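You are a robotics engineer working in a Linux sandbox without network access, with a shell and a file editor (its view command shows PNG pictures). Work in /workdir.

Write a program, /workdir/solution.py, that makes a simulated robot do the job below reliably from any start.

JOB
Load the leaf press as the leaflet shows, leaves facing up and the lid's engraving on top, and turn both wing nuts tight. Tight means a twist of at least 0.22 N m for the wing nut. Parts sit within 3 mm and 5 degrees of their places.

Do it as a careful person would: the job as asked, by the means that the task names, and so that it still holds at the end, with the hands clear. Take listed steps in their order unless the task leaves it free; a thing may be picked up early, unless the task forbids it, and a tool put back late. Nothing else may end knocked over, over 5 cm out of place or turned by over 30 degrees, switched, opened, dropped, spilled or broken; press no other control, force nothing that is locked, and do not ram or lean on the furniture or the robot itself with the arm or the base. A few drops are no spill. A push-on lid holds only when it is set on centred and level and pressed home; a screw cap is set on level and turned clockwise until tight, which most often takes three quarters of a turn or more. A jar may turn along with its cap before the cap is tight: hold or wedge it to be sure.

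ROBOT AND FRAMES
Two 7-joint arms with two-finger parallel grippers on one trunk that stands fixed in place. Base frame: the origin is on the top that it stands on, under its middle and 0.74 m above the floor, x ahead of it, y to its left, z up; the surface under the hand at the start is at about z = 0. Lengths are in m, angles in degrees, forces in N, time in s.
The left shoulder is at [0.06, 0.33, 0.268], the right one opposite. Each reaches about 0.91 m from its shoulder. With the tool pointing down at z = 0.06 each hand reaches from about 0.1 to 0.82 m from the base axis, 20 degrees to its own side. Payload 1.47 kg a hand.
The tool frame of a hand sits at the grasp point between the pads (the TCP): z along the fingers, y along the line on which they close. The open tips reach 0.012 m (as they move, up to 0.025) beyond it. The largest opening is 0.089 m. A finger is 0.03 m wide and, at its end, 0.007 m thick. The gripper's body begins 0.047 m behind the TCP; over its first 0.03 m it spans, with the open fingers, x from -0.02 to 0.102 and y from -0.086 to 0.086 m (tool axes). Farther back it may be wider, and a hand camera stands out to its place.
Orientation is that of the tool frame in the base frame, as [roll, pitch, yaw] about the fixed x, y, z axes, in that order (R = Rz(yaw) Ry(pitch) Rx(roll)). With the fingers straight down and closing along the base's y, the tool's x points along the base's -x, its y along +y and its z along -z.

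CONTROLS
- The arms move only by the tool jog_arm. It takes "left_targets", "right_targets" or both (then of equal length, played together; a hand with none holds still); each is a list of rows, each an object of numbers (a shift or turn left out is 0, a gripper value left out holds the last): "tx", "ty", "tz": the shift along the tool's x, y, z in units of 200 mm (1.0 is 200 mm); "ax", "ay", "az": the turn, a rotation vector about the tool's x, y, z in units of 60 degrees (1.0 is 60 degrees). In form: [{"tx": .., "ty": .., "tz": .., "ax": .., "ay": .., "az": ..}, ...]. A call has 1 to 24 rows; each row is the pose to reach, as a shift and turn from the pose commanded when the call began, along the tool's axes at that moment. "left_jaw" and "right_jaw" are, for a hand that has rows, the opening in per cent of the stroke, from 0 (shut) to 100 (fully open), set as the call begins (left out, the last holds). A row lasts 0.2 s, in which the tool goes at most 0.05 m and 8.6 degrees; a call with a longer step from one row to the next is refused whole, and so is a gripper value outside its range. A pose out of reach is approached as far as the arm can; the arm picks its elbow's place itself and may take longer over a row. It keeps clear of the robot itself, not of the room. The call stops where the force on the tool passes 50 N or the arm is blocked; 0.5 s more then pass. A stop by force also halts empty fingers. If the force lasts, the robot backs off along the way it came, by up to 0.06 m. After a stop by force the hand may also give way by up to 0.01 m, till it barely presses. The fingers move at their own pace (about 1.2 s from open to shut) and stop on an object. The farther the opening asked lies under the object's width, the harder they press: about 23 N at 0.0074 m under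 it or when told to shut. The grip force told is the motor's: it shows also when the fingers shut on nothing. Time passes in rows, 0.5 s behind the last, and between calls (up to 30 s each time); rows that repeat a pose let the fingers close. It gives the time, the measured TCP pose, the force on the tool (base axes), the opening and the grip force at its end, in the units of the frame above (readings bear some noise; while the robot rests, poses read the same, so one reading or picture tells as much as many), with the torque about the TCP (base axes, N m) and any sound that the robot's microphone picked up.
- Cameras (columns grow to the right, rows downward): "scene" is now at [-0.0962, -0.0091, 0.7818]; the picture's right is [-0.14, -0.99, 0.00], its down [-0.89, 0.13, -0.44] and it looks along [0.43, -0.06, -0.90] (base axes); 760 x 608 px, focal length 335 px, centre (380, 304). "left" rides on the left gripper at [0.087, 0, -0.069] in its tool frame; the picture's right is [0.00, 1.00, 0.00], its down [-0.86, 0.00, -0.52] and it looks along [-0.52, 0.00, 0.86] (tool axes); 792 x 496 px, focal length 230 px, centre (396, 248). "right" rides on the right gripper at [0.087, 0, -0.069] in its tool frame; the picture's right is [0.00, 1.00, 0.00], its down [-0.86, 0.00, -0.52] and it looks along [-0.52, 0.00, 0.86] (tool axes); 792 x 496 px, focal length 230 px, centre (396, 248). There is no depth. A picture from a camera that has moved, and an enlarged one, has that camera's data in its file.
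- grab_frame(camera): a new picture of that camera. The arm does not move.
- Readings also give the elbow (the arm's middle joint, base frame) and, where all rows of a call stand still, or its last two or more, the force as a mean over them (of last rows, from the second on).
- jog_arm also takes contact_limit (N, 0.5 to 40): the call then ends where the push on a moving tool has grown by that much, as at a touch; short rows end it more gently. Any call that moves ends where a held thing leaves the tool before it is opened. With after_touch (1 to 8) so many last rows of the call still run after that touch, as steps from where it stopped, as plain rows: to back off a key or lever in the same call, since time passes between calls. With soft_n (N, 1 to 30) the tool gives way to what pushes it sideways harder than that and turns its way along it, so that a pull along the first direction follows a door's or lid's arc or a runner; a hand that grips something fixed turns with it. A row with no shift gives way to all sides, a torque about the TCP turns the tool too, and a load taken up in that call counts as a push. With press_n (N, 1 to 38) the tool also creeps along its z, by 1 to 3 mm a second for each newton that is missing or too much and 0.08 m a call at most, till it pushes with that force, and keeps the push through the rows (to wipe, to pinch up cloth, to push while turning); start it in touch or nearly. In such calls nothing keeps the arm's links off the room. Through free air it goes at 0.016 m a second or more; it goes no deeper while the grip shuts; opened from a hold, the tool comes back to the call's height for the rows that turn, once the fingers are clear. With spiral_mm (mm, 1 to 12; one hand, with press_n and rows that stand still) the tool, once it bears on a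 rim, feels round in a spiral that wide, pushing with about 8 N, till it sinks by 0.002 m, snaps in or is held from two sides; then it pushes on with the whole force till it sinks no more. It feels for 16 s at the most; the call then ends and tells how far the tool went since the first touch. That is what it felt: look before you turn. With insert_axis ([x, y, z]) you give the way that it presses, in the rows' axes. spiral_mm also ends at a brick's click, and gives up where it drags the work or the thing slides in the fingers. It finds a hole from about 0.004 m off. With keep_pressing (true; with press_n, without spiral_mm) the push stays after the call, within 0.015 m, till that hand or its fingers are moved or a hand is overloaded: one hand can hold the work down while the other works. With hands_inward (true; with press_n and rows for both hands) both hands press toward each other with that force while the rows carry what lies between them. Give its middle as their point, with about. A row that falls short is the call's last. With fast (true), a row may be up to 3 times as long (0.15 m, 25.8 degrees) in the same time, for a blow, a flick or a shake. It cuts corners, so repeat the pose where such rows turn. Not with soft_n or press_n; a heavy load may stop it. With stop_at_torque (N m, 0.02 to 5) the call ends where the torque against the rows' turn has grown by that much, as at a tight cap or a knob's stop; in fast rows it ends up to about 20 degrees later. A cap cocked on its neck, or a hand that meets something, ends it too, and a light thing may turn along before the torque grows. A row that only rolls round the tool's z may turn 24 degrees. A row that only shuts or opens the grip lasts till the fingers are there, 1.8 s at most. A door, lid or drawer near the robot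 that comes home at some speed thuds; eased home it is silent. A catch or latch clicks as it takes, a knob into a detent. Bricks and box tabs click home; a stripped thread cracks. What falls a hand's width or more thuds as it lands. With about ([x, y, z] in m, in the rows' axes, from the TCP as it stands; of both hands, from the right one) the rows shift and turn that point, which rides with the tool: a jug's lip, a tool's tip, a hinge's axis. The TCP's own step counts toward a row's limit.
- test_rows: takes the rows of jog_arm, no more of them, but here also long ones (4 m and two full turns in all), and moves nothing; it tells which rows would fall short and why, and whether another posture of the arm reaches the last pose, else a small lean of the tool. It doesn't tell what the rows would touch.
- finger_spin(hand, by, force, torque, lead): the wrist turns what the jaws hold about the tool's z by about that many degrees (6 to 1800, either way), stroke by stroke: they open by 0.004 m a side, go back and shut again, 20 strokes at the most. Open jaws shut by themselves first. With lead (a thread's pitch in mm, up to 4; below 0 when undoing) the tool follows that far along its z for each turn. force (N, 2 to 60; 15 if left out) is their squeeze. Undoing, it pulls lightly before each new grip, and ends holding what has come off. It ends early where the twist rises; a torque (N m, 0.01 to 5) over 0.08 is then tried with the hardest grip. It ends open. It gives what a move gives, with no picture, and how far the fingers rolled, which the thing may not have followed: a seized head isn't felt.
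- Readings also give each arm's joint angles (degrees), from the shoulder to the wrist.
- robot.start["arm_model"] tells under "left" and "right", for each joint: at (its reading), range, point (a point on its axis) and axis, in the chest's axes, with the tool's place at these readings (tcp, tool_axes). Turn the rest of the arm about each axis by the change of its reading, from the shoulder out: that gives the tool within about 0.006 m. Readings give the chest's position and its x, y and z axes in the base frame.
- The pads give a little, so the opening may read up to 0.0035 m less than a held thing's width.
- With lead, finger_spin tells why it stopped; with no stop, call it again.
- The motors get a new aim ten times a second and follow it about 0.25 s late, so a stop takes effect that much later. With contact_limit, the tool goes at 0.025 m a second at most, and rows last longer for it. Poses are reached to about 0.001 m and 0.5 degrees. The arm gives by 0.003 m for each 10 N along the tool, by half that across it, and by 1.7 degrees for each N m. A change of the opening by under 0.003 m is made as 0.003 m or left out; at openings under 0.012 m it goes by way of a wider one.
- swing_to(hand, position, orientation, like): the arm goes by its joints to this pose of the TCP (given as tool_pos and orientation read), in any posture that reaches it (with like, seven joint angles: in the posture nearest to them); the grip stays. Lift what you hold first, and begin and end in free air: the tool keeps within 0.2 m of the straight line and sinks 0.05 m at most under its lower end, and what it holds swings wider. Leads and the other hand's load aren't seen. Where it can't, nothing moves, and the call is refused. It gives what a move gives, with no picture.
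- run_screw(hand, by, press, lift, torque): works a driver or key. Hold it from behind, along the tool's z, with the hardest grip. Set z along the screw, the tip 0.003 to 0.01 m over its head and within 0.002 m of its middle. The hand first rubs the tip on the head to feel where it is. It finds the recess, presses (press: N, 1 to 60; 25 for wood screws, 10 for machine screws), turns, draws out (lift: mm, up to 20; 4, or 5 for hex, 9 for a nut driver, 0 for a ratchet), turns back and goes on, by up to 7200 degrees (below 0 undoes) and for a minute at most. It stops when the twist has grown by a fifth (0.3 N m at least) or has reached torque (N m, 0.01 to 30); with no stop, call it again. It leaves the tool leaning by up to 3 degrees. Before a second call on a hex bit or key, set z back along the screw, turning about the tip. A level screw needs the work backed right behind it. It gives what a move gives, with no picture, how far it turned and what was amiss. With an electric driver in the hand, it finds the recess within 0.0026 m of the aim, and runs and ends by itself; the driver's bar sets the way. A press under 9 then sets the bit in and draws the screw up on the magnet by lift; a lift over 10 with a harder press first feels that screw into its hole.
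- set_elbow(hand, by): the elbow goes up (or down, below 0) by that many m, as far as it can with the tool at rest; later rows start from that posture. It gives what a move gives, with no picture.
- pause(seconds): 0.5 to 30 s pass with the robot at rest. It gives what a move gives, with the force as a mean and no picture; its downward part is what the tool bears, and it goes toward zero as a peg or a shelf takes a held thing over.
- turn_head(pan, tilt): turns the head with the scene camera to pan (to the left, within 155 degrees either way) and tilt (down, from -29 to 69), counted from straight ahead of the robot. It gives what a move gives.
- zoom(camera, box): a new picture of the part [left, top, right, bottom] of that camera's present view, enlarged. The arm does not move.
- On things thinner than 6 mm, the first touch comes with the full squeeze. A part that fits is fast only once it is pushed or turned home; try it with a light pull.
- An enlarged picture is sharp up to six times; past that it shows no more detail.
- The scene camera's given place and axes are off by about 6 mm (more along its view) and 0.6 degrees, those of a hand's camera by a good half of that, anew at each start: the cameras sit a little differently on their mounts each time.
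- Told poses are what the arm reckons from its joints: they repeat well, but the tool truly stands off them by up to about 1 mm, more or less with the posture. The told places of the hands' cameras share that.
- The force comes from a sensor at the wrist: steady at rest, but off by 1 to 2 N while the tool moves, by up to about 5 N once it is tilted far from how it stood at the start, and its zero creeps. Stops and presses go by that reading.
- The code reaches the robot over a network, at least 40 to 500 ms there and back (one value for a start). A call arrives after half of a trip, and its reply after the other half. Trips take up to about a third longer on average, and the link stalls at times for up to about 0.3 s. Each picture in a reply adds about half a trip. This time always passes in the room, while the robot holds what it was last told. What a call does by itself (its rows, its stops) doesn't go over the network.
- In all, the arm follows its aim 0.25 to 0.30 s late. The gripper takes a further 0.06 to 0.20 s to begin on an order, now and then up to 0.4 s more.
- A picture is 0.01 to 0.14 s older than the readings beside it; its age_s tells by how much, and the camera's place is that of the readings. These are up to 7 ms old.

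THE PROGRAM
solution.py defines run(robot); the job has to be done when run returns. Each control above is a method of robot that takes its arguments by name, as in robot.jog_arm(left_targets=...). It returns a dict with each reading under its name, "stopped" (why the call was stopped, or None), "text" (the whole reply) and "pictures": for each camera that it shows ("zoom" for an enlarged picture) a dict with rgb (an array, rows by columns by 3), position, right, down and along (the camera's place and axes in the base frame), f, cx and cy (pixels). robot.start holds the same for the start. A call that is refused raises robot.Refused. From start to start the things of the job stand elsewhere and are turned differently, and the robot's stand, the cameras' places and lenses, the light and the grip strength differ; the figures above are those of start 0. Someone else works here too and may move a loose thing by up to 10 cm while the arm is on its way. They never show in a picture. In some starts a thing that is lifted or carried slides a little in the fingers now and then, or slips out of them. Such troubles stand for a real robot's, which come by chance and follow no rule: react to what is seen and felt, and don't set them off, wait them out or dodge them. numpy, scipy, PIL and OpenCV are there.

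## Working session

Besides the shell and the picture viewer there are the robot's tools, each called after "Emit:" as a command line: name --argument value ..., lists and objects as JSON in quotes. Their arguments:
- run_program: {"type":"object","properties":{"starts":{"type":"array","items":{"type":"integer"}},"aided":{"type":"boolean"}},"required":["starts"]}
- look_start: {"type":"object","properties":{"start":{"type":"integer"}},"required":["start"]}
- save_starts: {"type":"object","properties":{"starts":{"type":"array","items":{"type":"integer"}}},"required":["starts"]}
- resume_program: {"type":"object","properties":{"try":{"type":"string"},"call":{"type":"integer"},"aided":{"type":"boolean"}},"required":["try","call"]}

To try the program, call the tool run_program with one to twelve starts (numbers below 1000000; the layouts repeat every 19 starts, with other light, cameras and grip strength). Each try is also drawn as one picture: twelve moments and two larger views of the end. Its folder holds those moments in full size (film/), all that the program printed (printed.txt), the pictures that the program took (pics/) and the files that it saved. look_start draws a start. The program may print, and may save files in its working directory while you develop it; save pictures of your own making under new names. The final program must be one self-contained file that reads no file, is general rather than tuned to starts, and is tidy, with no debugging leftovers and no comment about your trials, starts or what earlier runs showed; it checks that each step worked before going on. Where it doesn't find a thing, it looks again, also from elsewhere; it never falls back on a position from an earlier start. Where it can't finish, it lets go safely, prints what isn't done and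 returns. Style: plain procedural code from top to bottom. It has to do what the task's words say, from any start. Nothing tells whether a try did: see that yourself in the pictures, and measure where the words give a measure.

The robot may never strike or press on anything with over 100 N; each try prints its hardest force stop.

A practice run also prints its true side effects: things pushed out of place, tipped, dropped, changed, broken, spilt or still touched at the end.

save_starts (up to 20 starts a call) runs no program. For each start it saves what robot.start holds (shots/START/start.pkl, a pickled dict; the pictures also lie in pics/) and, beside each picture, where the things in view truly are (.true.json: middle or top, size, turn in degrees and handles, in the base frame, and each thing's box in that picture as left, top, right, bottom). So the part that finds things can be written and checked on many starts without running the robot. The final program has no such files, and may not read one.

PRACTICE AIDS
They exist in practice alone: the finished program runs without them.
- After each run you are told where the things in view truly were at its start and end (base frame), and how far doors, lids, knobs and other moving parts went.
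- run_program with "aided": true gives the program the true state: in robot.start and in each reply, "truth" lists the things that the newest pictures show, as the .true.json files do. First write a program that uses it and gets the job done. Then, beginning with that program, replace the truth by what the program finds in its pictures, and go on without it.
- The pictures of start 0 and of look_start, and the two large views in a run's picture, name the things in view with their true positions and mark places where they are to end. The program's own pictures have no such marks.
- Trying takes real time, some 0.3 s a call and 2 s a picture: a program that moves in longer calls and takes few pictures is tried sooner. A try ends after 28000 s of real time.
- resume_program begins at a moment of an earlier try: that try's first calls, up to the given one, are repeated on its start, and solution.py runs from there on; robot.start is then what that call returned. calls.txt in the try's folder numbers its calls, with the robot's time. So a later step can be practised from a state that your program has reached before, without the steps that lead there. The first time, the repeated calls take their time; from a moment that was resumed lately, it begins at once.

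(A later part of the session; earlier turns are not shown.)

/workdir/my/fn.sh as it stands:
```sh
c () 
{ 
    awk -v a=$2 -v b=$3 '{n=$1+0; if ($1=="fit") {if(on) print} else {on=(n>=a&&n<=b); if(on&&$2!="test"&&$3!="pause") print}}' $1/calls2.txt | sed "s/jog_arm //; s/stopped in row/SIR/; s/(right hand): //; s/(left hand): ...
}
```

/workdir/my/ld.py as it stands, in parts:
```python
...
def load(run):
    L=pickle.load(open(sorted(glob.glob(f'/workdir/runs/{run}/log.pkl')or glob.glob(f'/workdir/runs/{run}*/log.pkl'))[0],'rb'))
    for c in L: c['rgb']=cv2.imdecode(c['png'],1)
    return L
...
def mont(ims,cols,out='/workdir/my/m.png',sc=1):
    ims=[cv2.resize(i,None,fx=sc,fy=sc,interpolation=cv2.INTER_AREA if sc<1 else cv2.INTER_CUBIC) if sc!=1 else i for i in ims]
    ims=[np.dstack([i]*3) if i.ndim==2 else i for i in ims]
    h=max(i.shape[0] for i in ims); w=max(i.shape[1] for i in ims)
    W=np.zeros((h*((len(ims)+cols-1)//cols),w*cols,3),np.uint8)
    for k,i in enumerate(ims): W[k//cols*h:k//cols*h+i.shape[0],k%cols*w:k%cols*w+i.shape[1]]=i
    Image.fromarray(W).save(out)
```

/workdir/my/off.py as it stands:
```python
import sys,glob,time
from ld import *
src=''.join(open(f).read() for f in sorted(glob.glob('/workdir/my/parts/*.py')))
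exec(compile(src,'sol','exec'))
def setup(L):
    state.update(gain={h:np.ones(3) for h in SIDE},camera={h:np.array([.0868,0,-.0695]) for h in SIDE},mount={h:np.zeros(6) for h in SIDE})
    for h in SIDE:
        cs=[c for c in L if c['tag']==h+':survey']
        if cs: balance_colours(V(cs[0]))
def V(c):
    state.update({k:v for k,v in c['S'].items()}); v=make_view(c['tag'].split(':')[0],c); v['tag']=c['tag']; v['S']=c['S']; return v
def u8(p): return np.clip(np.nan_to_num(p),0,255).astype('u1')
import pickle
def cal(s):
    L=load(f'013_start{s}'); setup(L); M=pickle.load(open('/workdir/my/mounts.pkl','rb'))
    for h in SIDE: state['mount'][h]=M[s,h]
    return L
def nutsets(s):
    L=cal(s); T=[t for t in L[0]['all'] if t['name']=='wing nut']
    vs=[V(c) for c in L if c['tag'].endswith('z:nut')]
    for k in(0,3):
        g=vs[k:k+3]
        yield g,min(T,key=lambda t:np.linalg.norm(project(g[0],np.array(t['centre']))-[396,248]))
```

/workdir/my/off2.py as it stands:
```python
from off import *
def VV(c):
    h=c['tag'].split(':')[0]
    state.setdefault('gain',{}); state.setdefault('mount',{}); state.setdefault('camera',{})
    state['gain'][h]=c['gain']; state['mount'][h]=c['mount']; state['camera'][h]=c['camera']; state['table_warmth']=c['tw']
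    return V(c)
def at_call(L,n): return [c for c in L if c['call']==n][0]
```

View /workdir/runs/017_start8/film.png

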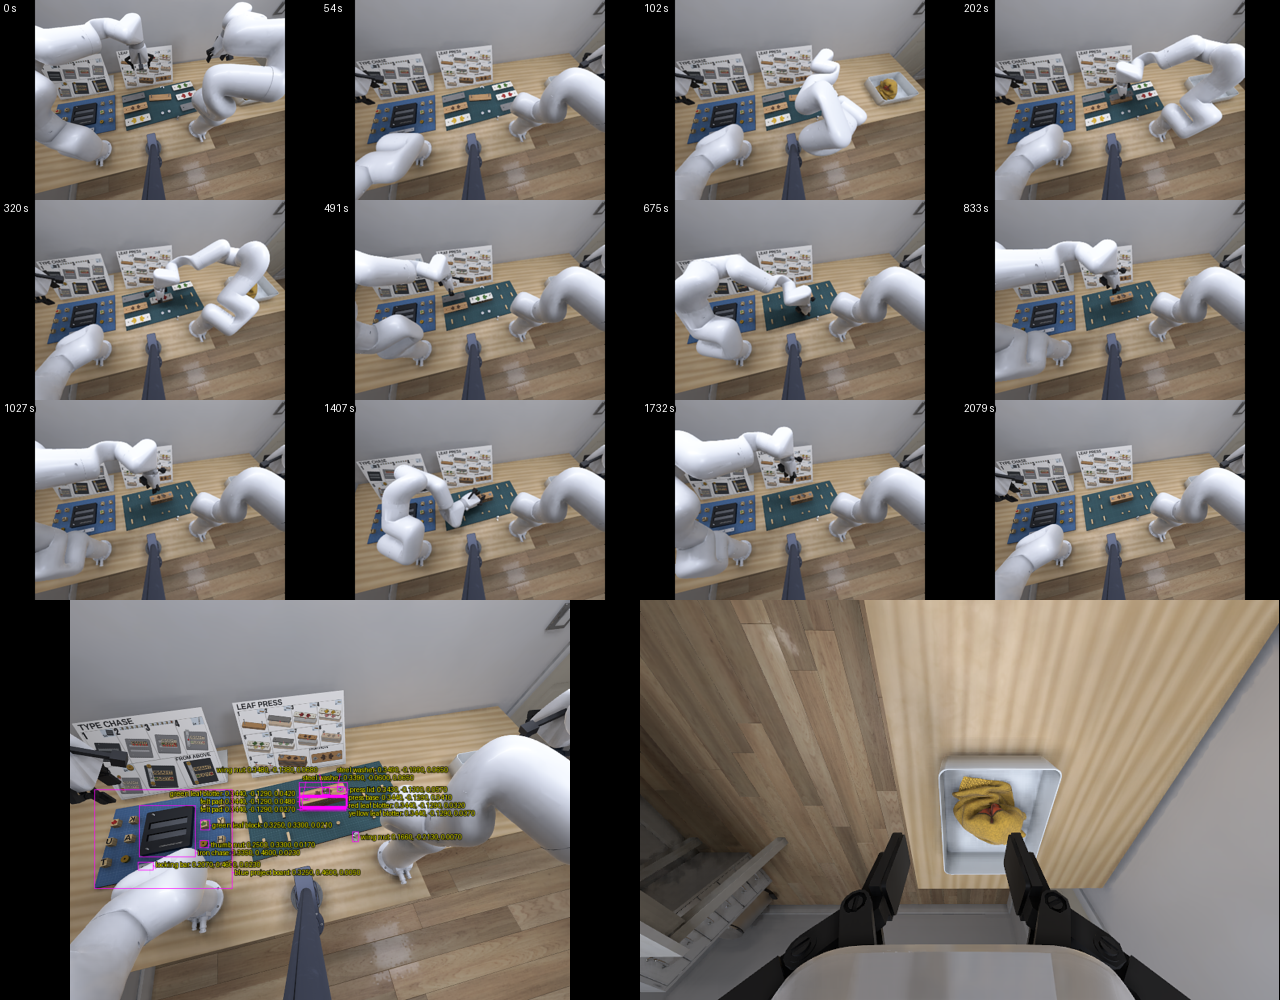

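```bash
cd /workdir/runs; . ../my/fn.sh; grep -n "!!\|STOP" 017_start17/trace.txt | cut -c1-120; n=$(grep "missed the felt" 017_start17/trace.txt | head -1 | awk '{print $1}'); c 017_start17 $((n-5)) $n; echo;  n=$(grep "fell short" 017_start17/trace.txt | head -1 | awk '{print $1}'); c 017_start17 $((n-8)) $((n+1)); echo; c 017_start1 120 127
```

```text
86: 276  431.4   !! pick the fingers missed the felt
91: 290  451.7   !! pick the fingers missed the felt
96: 304  472.3   !! pick the fingers missed the felt
101: 318  492.6   !! pick the fingers missed the felt
107: 332  512.5   STOP stopped in row 2 (right hand): the held thing left the tool; the commanded pose is now the measur
108: 332  512.5   !! load_layer the right arm was stopped: stopped in row 2 (right hand): the held thing left the tool; 
117: 359  545.2   STOP stopped in row 1 (right hand): the held thing left the tool; the commanded pose is now the measur
131: 395  593.4   !! pick the fingers missed the lid
151: 451  682.1   !! load_washer the left arm fell short
156: 469  707.2   STOP stopped in row 1 (left hand): the held thing left the tool; the commanded pose is now the measure
157: 470  708.4   !! pick the fingers missed the washer
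164: 488  727.7   !! load_washer the left arm fell short
171: 513  759.2   !! load_washer the left arm fell short
178: 537  788.5   !! load_washer the left arm fell short
185: 561  817.8   !! load_washer the left arm fell short
192: 585  847.1   !! load_washer the left arm fell short
   fit [445.2 -62.2  48.2] lean 7.7 sup 0.75
273 427.1 right n3 {cl: 6} [444.0,-58.0,65.1] [174.4,6.0,91.9] F[0.6,0.0,-0.3] T-0.01 o0.0679 g0.0 J[-12,23,51,127,-39,44,-26]  
274 429.1 right n7 {cl: 3} [444.5,-59.4,59.4] [174.4,5.9,91.9] F[0.3,-0.2,-0.5] T0.0 o0.0679 g0.2 J[-11,24,50,127,-40,43,-25]  
275 430.2 right n1 {'right_jaw': 52} [444.4,-59.4,59.4] [174.4,5.9,91.9] F[0.3,-0.2,-0.7] T0.0 o0.0473 g0.0 J[-11,24,50,127,-40,43,-25]  
276 431.4 right n1 {'right_jaw': 76} [444.4,-59.4,59.3] [174.4,5.9,91.9] F[0.3,-0.1,-0.5] T0.0 o0.0679 g0.0 J[-11,24,50,127,-40,43,-25]  

443 673.4 left n7 {cl: 3} [252.1,-257.6,42.8] [-179.8,-0.1,-90.0] F[-0.7,-0.8,-0.7] T0.01 o0.0341 g0.0 J[44,48,36,88,-33,55,1]  
444 674.8 left n1 {'left_jaw': 20} [252.1,-257.6,42.8] [-179.8,-0.1,-90.0] F[-0.9,-0.6,-0.8] T0.01 o0.0221 g17.7 J[44,48,36,88,-33,55,1]  
446 676.5 left n5 {} [251.6,-257.9,130.2] [-179.8,-0.1,-90.0] F[-0.5,-0.7,-1.3] T0.02 o0.0221 g18.0 J[43,41,40,85,-28,64,-2]  
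447 678.5 left n7 {} [369.5,-263.0,152.7] [-180.0,0.0,-90.1] F[-0.4,-0.4,-1.3] T0.02 o0.0221 g18.5 J[42,50,36,63,-28,75,-15]  
450 681.3 left n6 {} [369.4,-312.2,139.2] [-180.0,0.2,-90.1] F[-0.3,-0.8,-1.0] T0.01 o0.0221 g18.4 J[58,70,29,24,-27,89,-20]  
451 682.1 left n4 {} [369.3,-313.1,139.2] [-180.0,0.0,-90.1] F[-0.7,-0.9,-0.8] T0.01 o0.0221 g18.0 J[59,71,29,22,-27,89,-20]  
452 683.7 left n4 {} [368.3,-280.7,129.6] [-179.8,0.0,-89.9] F[-0.5,-0.8,-0.7] T0.02 o0.0221 g17.6 J[45,55,36,58,-30,75,-14]  

120 194.4 right n15 {'right_jaw': 76} [214.4,-402.1,130.2] [179.9,-0.1,-89.3] F[0.0,0.2,-0.2] T0.0 o0.068 g0.3 J[-52,-75,31,177,31,78,39]  
   fit [ 214.8 -402.    27.3] lean 0.0 sup 1.00
123 200.8 right n3 {cl: 6} [215.0,-401.8,46.7] [-179.9,0.1,-89.4] F[-0.5,0.2,0.1] T0.01 o0.068 g0.0 J[20,-116,-88,181,-88,116,111]  
124 202.8 right n6 {cl: 3} [215.6,-402.5,42.2] [179.9,-0.1,-89.4] F[-0.3,-0.4,0.2] T-0.01 o0.068 g0.1 J[20,-116,-91,181,-90,116,110]  
125 204.9 right n1 {'right_jaw': 52} [215.6,-402.7,42.0] [-180.0,0.0,-89.5] F[-0.1,0.0,-0.2] T0.0 o0.0508 g7.1 J[19,-116,-91,181,-90,116,110] SIR 1 the held thing left the too
126 206.8 right n5 {} [215.4,-402.4,130.6] [-180.0,0.2,-89.5] F[-0.1,0.0,-0.1] T0.0 o0.0467 g0.1 J[34,-103,-53,173,-55,107,117] SIR 5 the held thing left the tool; the command
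```

```bash
cd /workdir/runs; . ../my/fn.sh; grep -v "find_bolt\|sightings\|= fit_nut" 017_start18/trace.txt | cut -c1-130 | sed -n 14,30p; n=$(grep "has moved" 017_start18/trace.txt | head -1 | awk '{print $1}'); c 017_start18 $((n-4)) $n; cd ../my; cat > t8.py <<'E'
from off2 import *
ims=[]
for a in sys.argv[1:]:
    r,n=a.split(':'); L=load(r); c=[c for c in L if c['call']<=int(n)][-1]; ims.append(c['rgb'])
mont(ims,2,sc=0.8)
E
python t8.py 017_start18:$n 017_start0:184 017_start1:181 017_start2:413
```

```text
 132  206.7     = low_carry 0.052
 140  222.9   > move_press base base
 147  230.5     = examine r base [ 349.5 -152.8   24. ] yaw 152.2 lean 0.0 | err [0.5 0.2] yaw 0.2 tilt 0 z [0.009, 0.073]
 151  236.5     = support 1.00
 154  244.8     = pick r base [ 0.4  0.  10.1] yaw -208 lean 0 o 0.0539 g 16.8
 155  244.8     = low_carry 0.090
 169  265.7     = examine r base [ 303.7 -174.9   24. ] yaw 88.3 lean 0.0 | err [-0.3  0.1] yaw 0.3 tilt 0 z [0.009, 0.073]
 173  271.5   = examine r felt [ 178.4 -398.2   27. ] yaw 88.8 lean 0.0 | err [ -0.6 -11.2] yaw -0.2 tilt 0 z [0.021, 0.027]
 206  290.4   = examine l felt [ 178.6 -386.5   27. ] yaw 88.8 lean 0.0 | err [-0.4  0.5] yaw -0.2 tilt 0 z [0.021, 0.027]
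 216  304.9   = examine r felt [ 178.8 -398.5   27. ] yaw 88.8 lean 0.0 | err [ -0.2 -11.5] yaw -0.2 tilt 0 z [0.021, 0.027]
 224  309.5   = support 0.00
 224  309.5   !! pick the felt has moved
 224  309.5 > recover
 224  309.5 > load_layer 1
 228  313.1   = examine r felt [ 179.1 -396.5   27. ] yaw 88.8 lean 0.0 | err [ 0.1 -9.5] yaw -0.2 tilt 0 z [0.021, 0.027]
 261  330.4   = examine l felt [ 178.4 -386.5   27. ] yaw 88.9 lean 0.0 | err [-0.6  0.5] yaw -0.1 tilt 0 z [0.021, 0.027]
 271  345.6   = examine r felt [ 178.8 -398.4   27. ] yaw 88.8 lean 0.0 | err [ -0.2 -11.4] yaw -0.2 tilt 0 z [0.021, 0.027]
222 308.1 right n8 {'right_jaw': 76} [178.4,-408.5,130.3] [179.9,-12.1,88.9] F[-0.7,0.5,0.0] T-0.04 o0.0676 g0.1 J[-42,-67,-6,178,4,77,-134]  
   fit [ 178.9 -398.5   27.5] lean 0.0 sup 0.74
```

View /workdir/my/m.png

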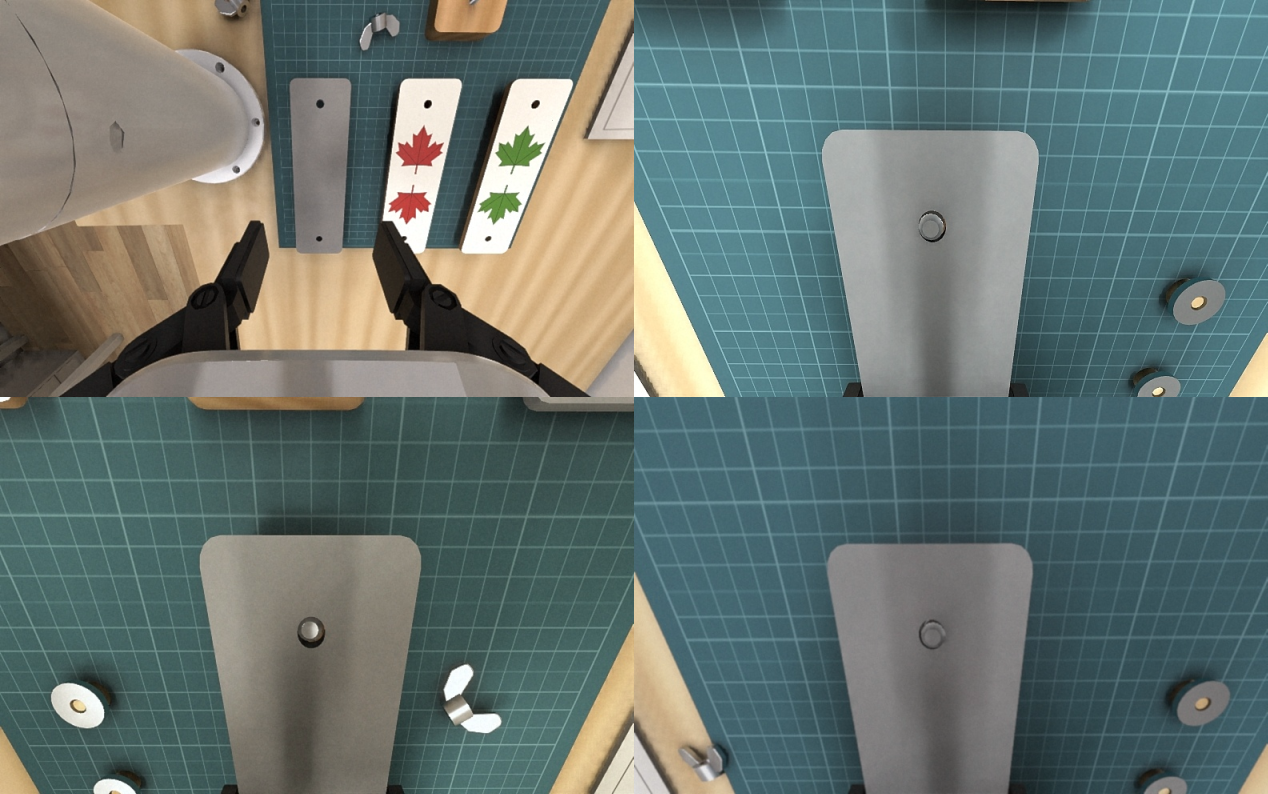

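```bash
cd /workdir/runs; . ../my/fn.sh; c 017_start1 208 211; echo; c 017_start1 429 432; echo; c 017_start1 502 505; echo; c 017_start1 548 551; echo; c 017_start17 329 332;  echo; c 017_start17 357 360; echo; c 017_start17 392 395; echo; c 017_start17 467 470; grep "examine . \(felt\|lid\|wash\)" 017_start17/trace.txt 017_start1/trace.txt | cut -c10-140; cd ../my; python t8.py 017_start18:173 017_start17:269 017_start17:388 017_start1:544
```

```text
208 347.1 right n3 {cl: 6} [216.5,-401.3,47.6] [-179.9,0.3,-89.6] F[-0.5,0.1,-0.4] T0.0 o0.0684 g0.0 J[20,-103,-83,181,-83,103,111]  
209 349.1 right n7 {cl: 3} [216.6,-401.3,41.0] [180.0,0.2,-89.6] F[-0.5,0.0,-0.1] T0.0 o0.0684 g0.0 J[20,-116,-91,181,-90,116,111]  
210 351.2 right n1 {'right_jaw': 52} [216.5,-401.3,40.7] [180.0,0.2,-89.6] F[-0.1,-0.5,1.8] T-0.05 o0.0504 g10.1 J[20,-115,-91,181,-90,115,111] SIR 1 the held thing left the t
211 352.5 right n5 {} [216.3,-400.8,129.9] [-179.9,0.1,-89.6] F[-0.3,0.3,-0.3] T0.0 o0.0472 g0.2 J[34,-102,-53,173,-55,107,118] SIR 5 the held thing left the tool; the command

429 701.4 left n3 {cl: 6} [407.5,24.0,47.3] [179.9,0.0,-90.1] F[0.4,-0.2,1.0] T0.0 o0.068 g0.1 J[-86,-27,127,128,34,40,-73]  
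430 703.4 left n7 {cl: 3} [407.7,23.7,41.3] [179.9,0.0,-90.2] F[0.7,0.0,1.0] T0.0 o0.068 g0.1 J[-86,-28,128,128,36,40,-74]  
431 706.4 left n1 {'left_jaw': 52} [407.6,23.6,41.1] [179.8,-0.1,-90.1] F[0.4,0.0,0.9] T0.0 o0.0476 g5.1 J[-86,-28,128,128,36,40,-74]  
432 707.6 left n5 {} [407.1,24.1,115.7] [-179.9,0.2,-90.1] F[0.5,0.0,0.7] T0.01 o0.0467 g0.1 J[-76,-17,116,127,21,47,-64] SIR 3 the held thing left the tool; the commanded pos

502 826.8 left n3 {cl: 6} [407.6,25.6,46.9] [179.8,0.2,-90.4] F[0.3,-0.6,0.7] T0.01 o0.0684 g0.0 J[-86,-27,127,128,34,40,-73]  
503 828.6 left n6 {cl: 3} [408.8,25.2,40.7] [179.9,0.2,-90.4] F[0.1,-0.4,0.9] T0.0 o0.0684 g0.1 J[-87,-28,128,128,35,40,-74]  
504 830.4 left n1 {'left_jaw': 52} [408.1,25.6,41.7] [179.9,0.1,-90.4] F[-1.0,0.2,3.1] T0.04 o0.044 g17.0 J[-87,-28,128,128,35,40,-74]  
505 831.5 left n1 {'left_jaw': 76} [407.9,25.4,40.9] [179.9,0.1,-90.4] F[0.0,-0.6,1.0] T0.01 o0.0677 g0.1 J[-87,-28,128,128,35,40,-74]  

548 891.2 left n3 {cl: 6} [312.4,24.7,61.6] [180.0,0.7,-89.5] F[-0.2,-0.6,0.7] T0.0 o0.0677 g0.0 J[-27,18,75,142,-31,38,-16]  
549 893.1 left n6 {cl: 3} [312.9,25.4,55.5] [180.0,0.7,-89.5] F[0.1,-0.4,1.1] T0.01 o0.0677 g0.0 J[-24,19,73,142,-32,37,-15]  
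550 894.4 left n1 {'left_jaw': 58} [312.8,25.2,55.6] [180.0,0.7,-89.5] F[0.2,-0.5,1.3] T0.0 o0.0516 g0.1 J[-24,19,73,142,-32,37,-16]  
551 895.7 left n1 {'left_jaw': 76} [312.8,25.2,55.5] [180.0,0.7,-89.5] F[0.2,-0.7,0.8] T0.01 o0.0677 g0.0 J[-24,19,73,142,-32,37,-16]  

329 508.3 right n3 {cl: 6} [442.2,-70.1,46.8] [-179.9,0.1,91.0] F[0.6,-0.7,-0.7] T0.0 o0.0679 g0.0 J[-18,26,52,128,-33,40,-33]  
330 510.1 right n6 {cl: 3} [442.7,-70.3,42.0] [180.0,0.1,91.0] F[1.0,-0.5,-0.7] T0.0 o0.0679 g0.1 J[-17,27,51,128,-34,39,-33]  
331 511.5 right n1 {'right_jaw': 52} [443.2,-70.1,41.9] [179.9,0.1,91.0] F[0.9,-0.3,-0.7] T0.0 o0.0451 g17.5 J[-17,27,51,128,-34,39,-32]  
332 512.5 right n5 {} [442.6,-70.9,93.4] [179.8,0.1,91.0] F[0.9,-0.5,-0.7] T-0.01 o0.0468 g0.0 J[-25,20,60,128,-25,45,-38] SIR 2 the held thing left the tool; the commanded po

357 541.2 right n3 {cl: 6} [443.4,-69.9,46.7] [-180.0,0.2,90.8] F[0.7,-0.5,-0.5] T-0.01 o0.0679 g0.0 J[-91,-28,125,128,36,41,-82]  
358 543.0 right n6 {cl: 3} [443.3,-69.9,41.5] [-180.0,0.2,90.8] F[0.6,-0.5,-0.3] T-0.01 o0.0679 g0.1 J[-92,-29,126,128,37,40,-83]  
359 545.2 right n1 {'right_jaw': 52} [443.3,-69.9,41.8] [-179.6,0.0,90.8] F[0.3,-0.6,0.6] T0.0 o0.0511 g10.7 J[-92,-29,126,128,37,41,-83] SIR 1 the held thing left the tool; t
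360 546.8 right n5 {} [442.8,-69.9,130.1] [-179.5,0.0,90.8] F[0.7,-0.4,-0.7] T-0.01 o0.0485 g4.6 J[-78,-18,110,126,23,51,-73]  

392 589.2 right n3 {cl: 6} [346.4,-60.7,63.5] [173.3,5.7,92.3] F[1.0,-0.2,-0.3] T-0.02 o0.0679 g0.0 J[-46,-40,96,142,48,44,-80]  
393 591.0 right n6 {cl: 3} [347.6,-61.3,58.1] [173.2,5.7,92.2] F[0.7,0.0,-0.2] T-0.02 o0.0679 g0.0 J[-47,-40,98,142,49,43,-80]  
394 592.2 right n1 {'right_jaw': 58} [347.4,-61.3,58.1] [173.3,5.7,92.2] F[0.2,-0.1,0.1] T-0.01 o0.0521 g0.5 J[-47,-40,98,142,49,43,-80]  
395 593.4 right n1 {'right_jaw': 76} [347.4,-61.3,58.1] [173.3,5.7,92.2] F[0.7,-0.3,-0.2] T-0.01 o0.0679 g0.0 J[-47,-40,98,142,49,43,-80]  

467 703.7 left n9 {cl: 3} [368.2,-281.6,86.6] [-179.7,-0.2,-89.9] F[-0.5,-0.4,-0.6] T0.02 o0.0341 g0.1 J[45,57,33,61,-30,69,-14] SIR 9 force
468 705.1 left n4 {} [368.1,-281.8,88.6] [-179.7,-0.2,-89.9] F[-0.8,-0.5,-1.1] T0.02 o0.0341 g0.1 J[45,57,33,61,-30,69,-14]  
469 707.2 left n1 {'left_jaw': 20} [368.7,-281.8,90.9] [-180.0,-0.1,-89.9] F[-1.0,-0.3,0.2] T0.01 o0.0175 g0.0 J[45,57,33,60,-29,70,-14] SIR 1 the held thing left the tool; th
470 708.4 left n1 {'left_jaw': 38} [368.9,-281.5,90.5] [-180.0,-0.1,-89.9] F[-0.6,-0.3,-0.9] T0.01 o0.0336 g0.0 J[45,57,33,60,-29,70,-14]  
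17/trace.txt: 129  216.6   = examine r felt [ 250.2 -495.5   27. ] yaw 90.6 lean 0.0 | err [-0.8  0.5] yaw -0.4 tilt 0 z [0.021, 0.
17/trace.txt: 268  418.4   = examine r felt [446.6 -60.8  45.3] yaw 92.1 lean 8.3 | err [3.6 9.2] yaw 1.1 tilt 0 z [0.021, 0.027]
17/trace.txt: 282  438.1   = examine r felt [442.6 -70.   27. ] yaw 90.6 lean 0.0 | err [-0.4 -0. ] yaw -0.4 tilt 0 z [0.021, 0.027
17/trace.txt: 296  458.6   = examine r felt [443.1 -70.   27. ] yaw 90.7 lean 0.0 | err [ 0.1 -0. ] yaw -0.3 tilt 0 z [0.021, 0.027
17/trace.txt: 310  479.1   = examine r felt [442.9 -69.8  27. ] yaw 90.9 lean 0.0 | err [-0.1  0.2] yaw -0.1 tilt 0 z [0.021, 0.027
17/trace.txt: 324  499.5   = examine r felt [442.4 -69.8  27. ] yaw 91.1 lean 0.0 | err [-0.6  0.2] yaw 0.1 tilt 0 z [0.021, 0.027]
17/trace.txt: 346  527.5   = examine r felt [443.2 -70.   27. ] yaw 90.9 lean 0.0 | err [0.2 0. ] yaw -0.1 tilt 0 z [0.021, 0.027]
17/trace.txt: 387  581.1   = examine r lid [348.2 -62.4  49.9] yaw 92.2 lean 8.8 | err [3.2 8.6] yaw 1.2 tilt 0 z [0.021, 0.033]
17/trace.txt: 401  599.3   = examine r lid [349.4 -71.9  33. ] yaw 87.4 lean 0.0 | err [-0.6 -0.9] yaw 0.4 tilt 0 z [0.021, 0.033]
17/trace.txt: 438  664.4   = examine l washer [ 252.1 -257.7   22. ] yaw 0.0 lean 0.0 | err [0.1 0.3] yaw 89.0 tilt 0 z [0.018, 0.0
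17/trace.txt: 463  697.1   = examine l washer [ 368.  -281.3   66.4] yaw 0.0 lean 0.0 | err [1.  0.7] yaw 89.0 tilt 0 z [0.063, 0.0
17/trace.txt: 476  713.6   = examine l washer [ 373.3 -282.4   66.4] yaw 0.0 lean 0.0 | err [0.3 0.6] yaw 84.0 tilt 0 z [0.063, 0.0
17/trace.txt: 500  743.1   = examine l washer [ 368.3 -280.6   67.1] yaw 0.0 lean 0.0 | err [0.3 0.4] yaw 84.0 tilt 0 z [0.063, 0.0
17/trace.txt: 525  774.2   = examine l washer [ 368.6 -281.7   67.9] yaw 0.0 lean 0.0 | err [0.6 0.3] yaw 84.0 tilt 0 z [0.063, 0.0
17/trace.txt: 549  803.3   = examine l washer [ 368.7 -280.6   68.6] yaw 0.0 lean 0.0 | err [0.7 0.4] yaw 82.0 tilt 0 z [0.063, 0.0
17/trace.txt: 573  832.7   = examine l washer [ 368.5 -281.1   69. ] yaw 0.0 lean 0.0 | err [ 0.5 -0.1] yaw 82.0 tilt 0 z [0.063, 0
1/trace.txt: 117  186.2   = examine r felt [ 214.6 -401.8   27. ] yaw 90.6 lean 0.0 | err [-0.4  0.2] yaw 0.6 tilt 0 z [0.021, 0.02
1/trace.txt: 138  221.3   = examine r felt [ 214.6 -402.3   27. ] yaw 90.5 lean 0.0 | err [ 0.6 -0.3] yaw -0.5 tilt 0 z [0.021, 0.0
1/trace.txt: 196  327.0   = examine r felt [ 215.7 -401.3   27. ] yaw 90.2 lean 0.0 | err [ 0.7 -0.3] yaw 0.2 tilt 0 z [0.021, 0.02
1/trace.txt: 223  367.3   = examine r felt [ 216.5 -402.6   27. ] yaw 89.3 lean 0.0 | err [0.5 0.4] yaw 0.3 tilt 0 z [0.021, 0.027]
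1/trace.txt: 384  634.9   = examine l felt [407.4  24.2  27. ] yaw 90.5 lean 0.0 | err [-0.6  0.2] yaw 0.5 tilt 0 z [0.021, 0.027]
1/trace.txt: 418  686.9   = examine l felt [407.4  23.9  27. ] yaw 89.9 lean 0.0 | err [-0.6 -0.1] yaw -0.1 tilt 0 z [0.021, 0.027]
1/trace.txt: 452  752.3   = examine l felt [406.7  24.9  27. ] yaw 90.0 lean 0.0 | err [-0.3  0.9] yaw -0.0 tilt 0 z [0.021, 0.027]
1/trace.txt: 491  812.3   = examine l felt [407.4  24.7  27. ] yaw 89.9 lean 0.0 | err [-0.6  0.7] yaw -0.1 tilt 0 z [0.021, 0.027]
1/trace.txt: 511  839.0   = examine l felt [408.   24.9  27. ] yaw 89.7 lean 0.0 | err [-0.   0.9] yaw -0.3 tilt 0 z [0.021, 0.027]
1/trace.txt: 543  883.4   = examine l lid [312.5  25.1  47.6] yaw 90.4 lean 0.6 | err [2.5 2.1] yaw 0.4 tilt 0 z [0.021, 0.033]
1/trace.txt: 557  901.8   = examine l lid [309.8  23.6  33. ] yaw 90.5 lean 0.0 | err [-0.2  0.6] yaw -0.5 tilt 0 z [0.021, 0.033]
1/trace.txt: 592  950.0   = examine l washer [ 216.6 -215.2   22. ] yaw 0.0 lean 0.0 | err [-0.4  0.8] yaw -90.0 tilt 0 z [0.018, 0
1/trace.txt: 620  989.2   = examine l washer [ 216.5 -163.1   22. ] yaw 0.0 lean 0.0 | err [0.5 0.9] yaw -90.0 tilt 0 z [0.018, 0.0
```

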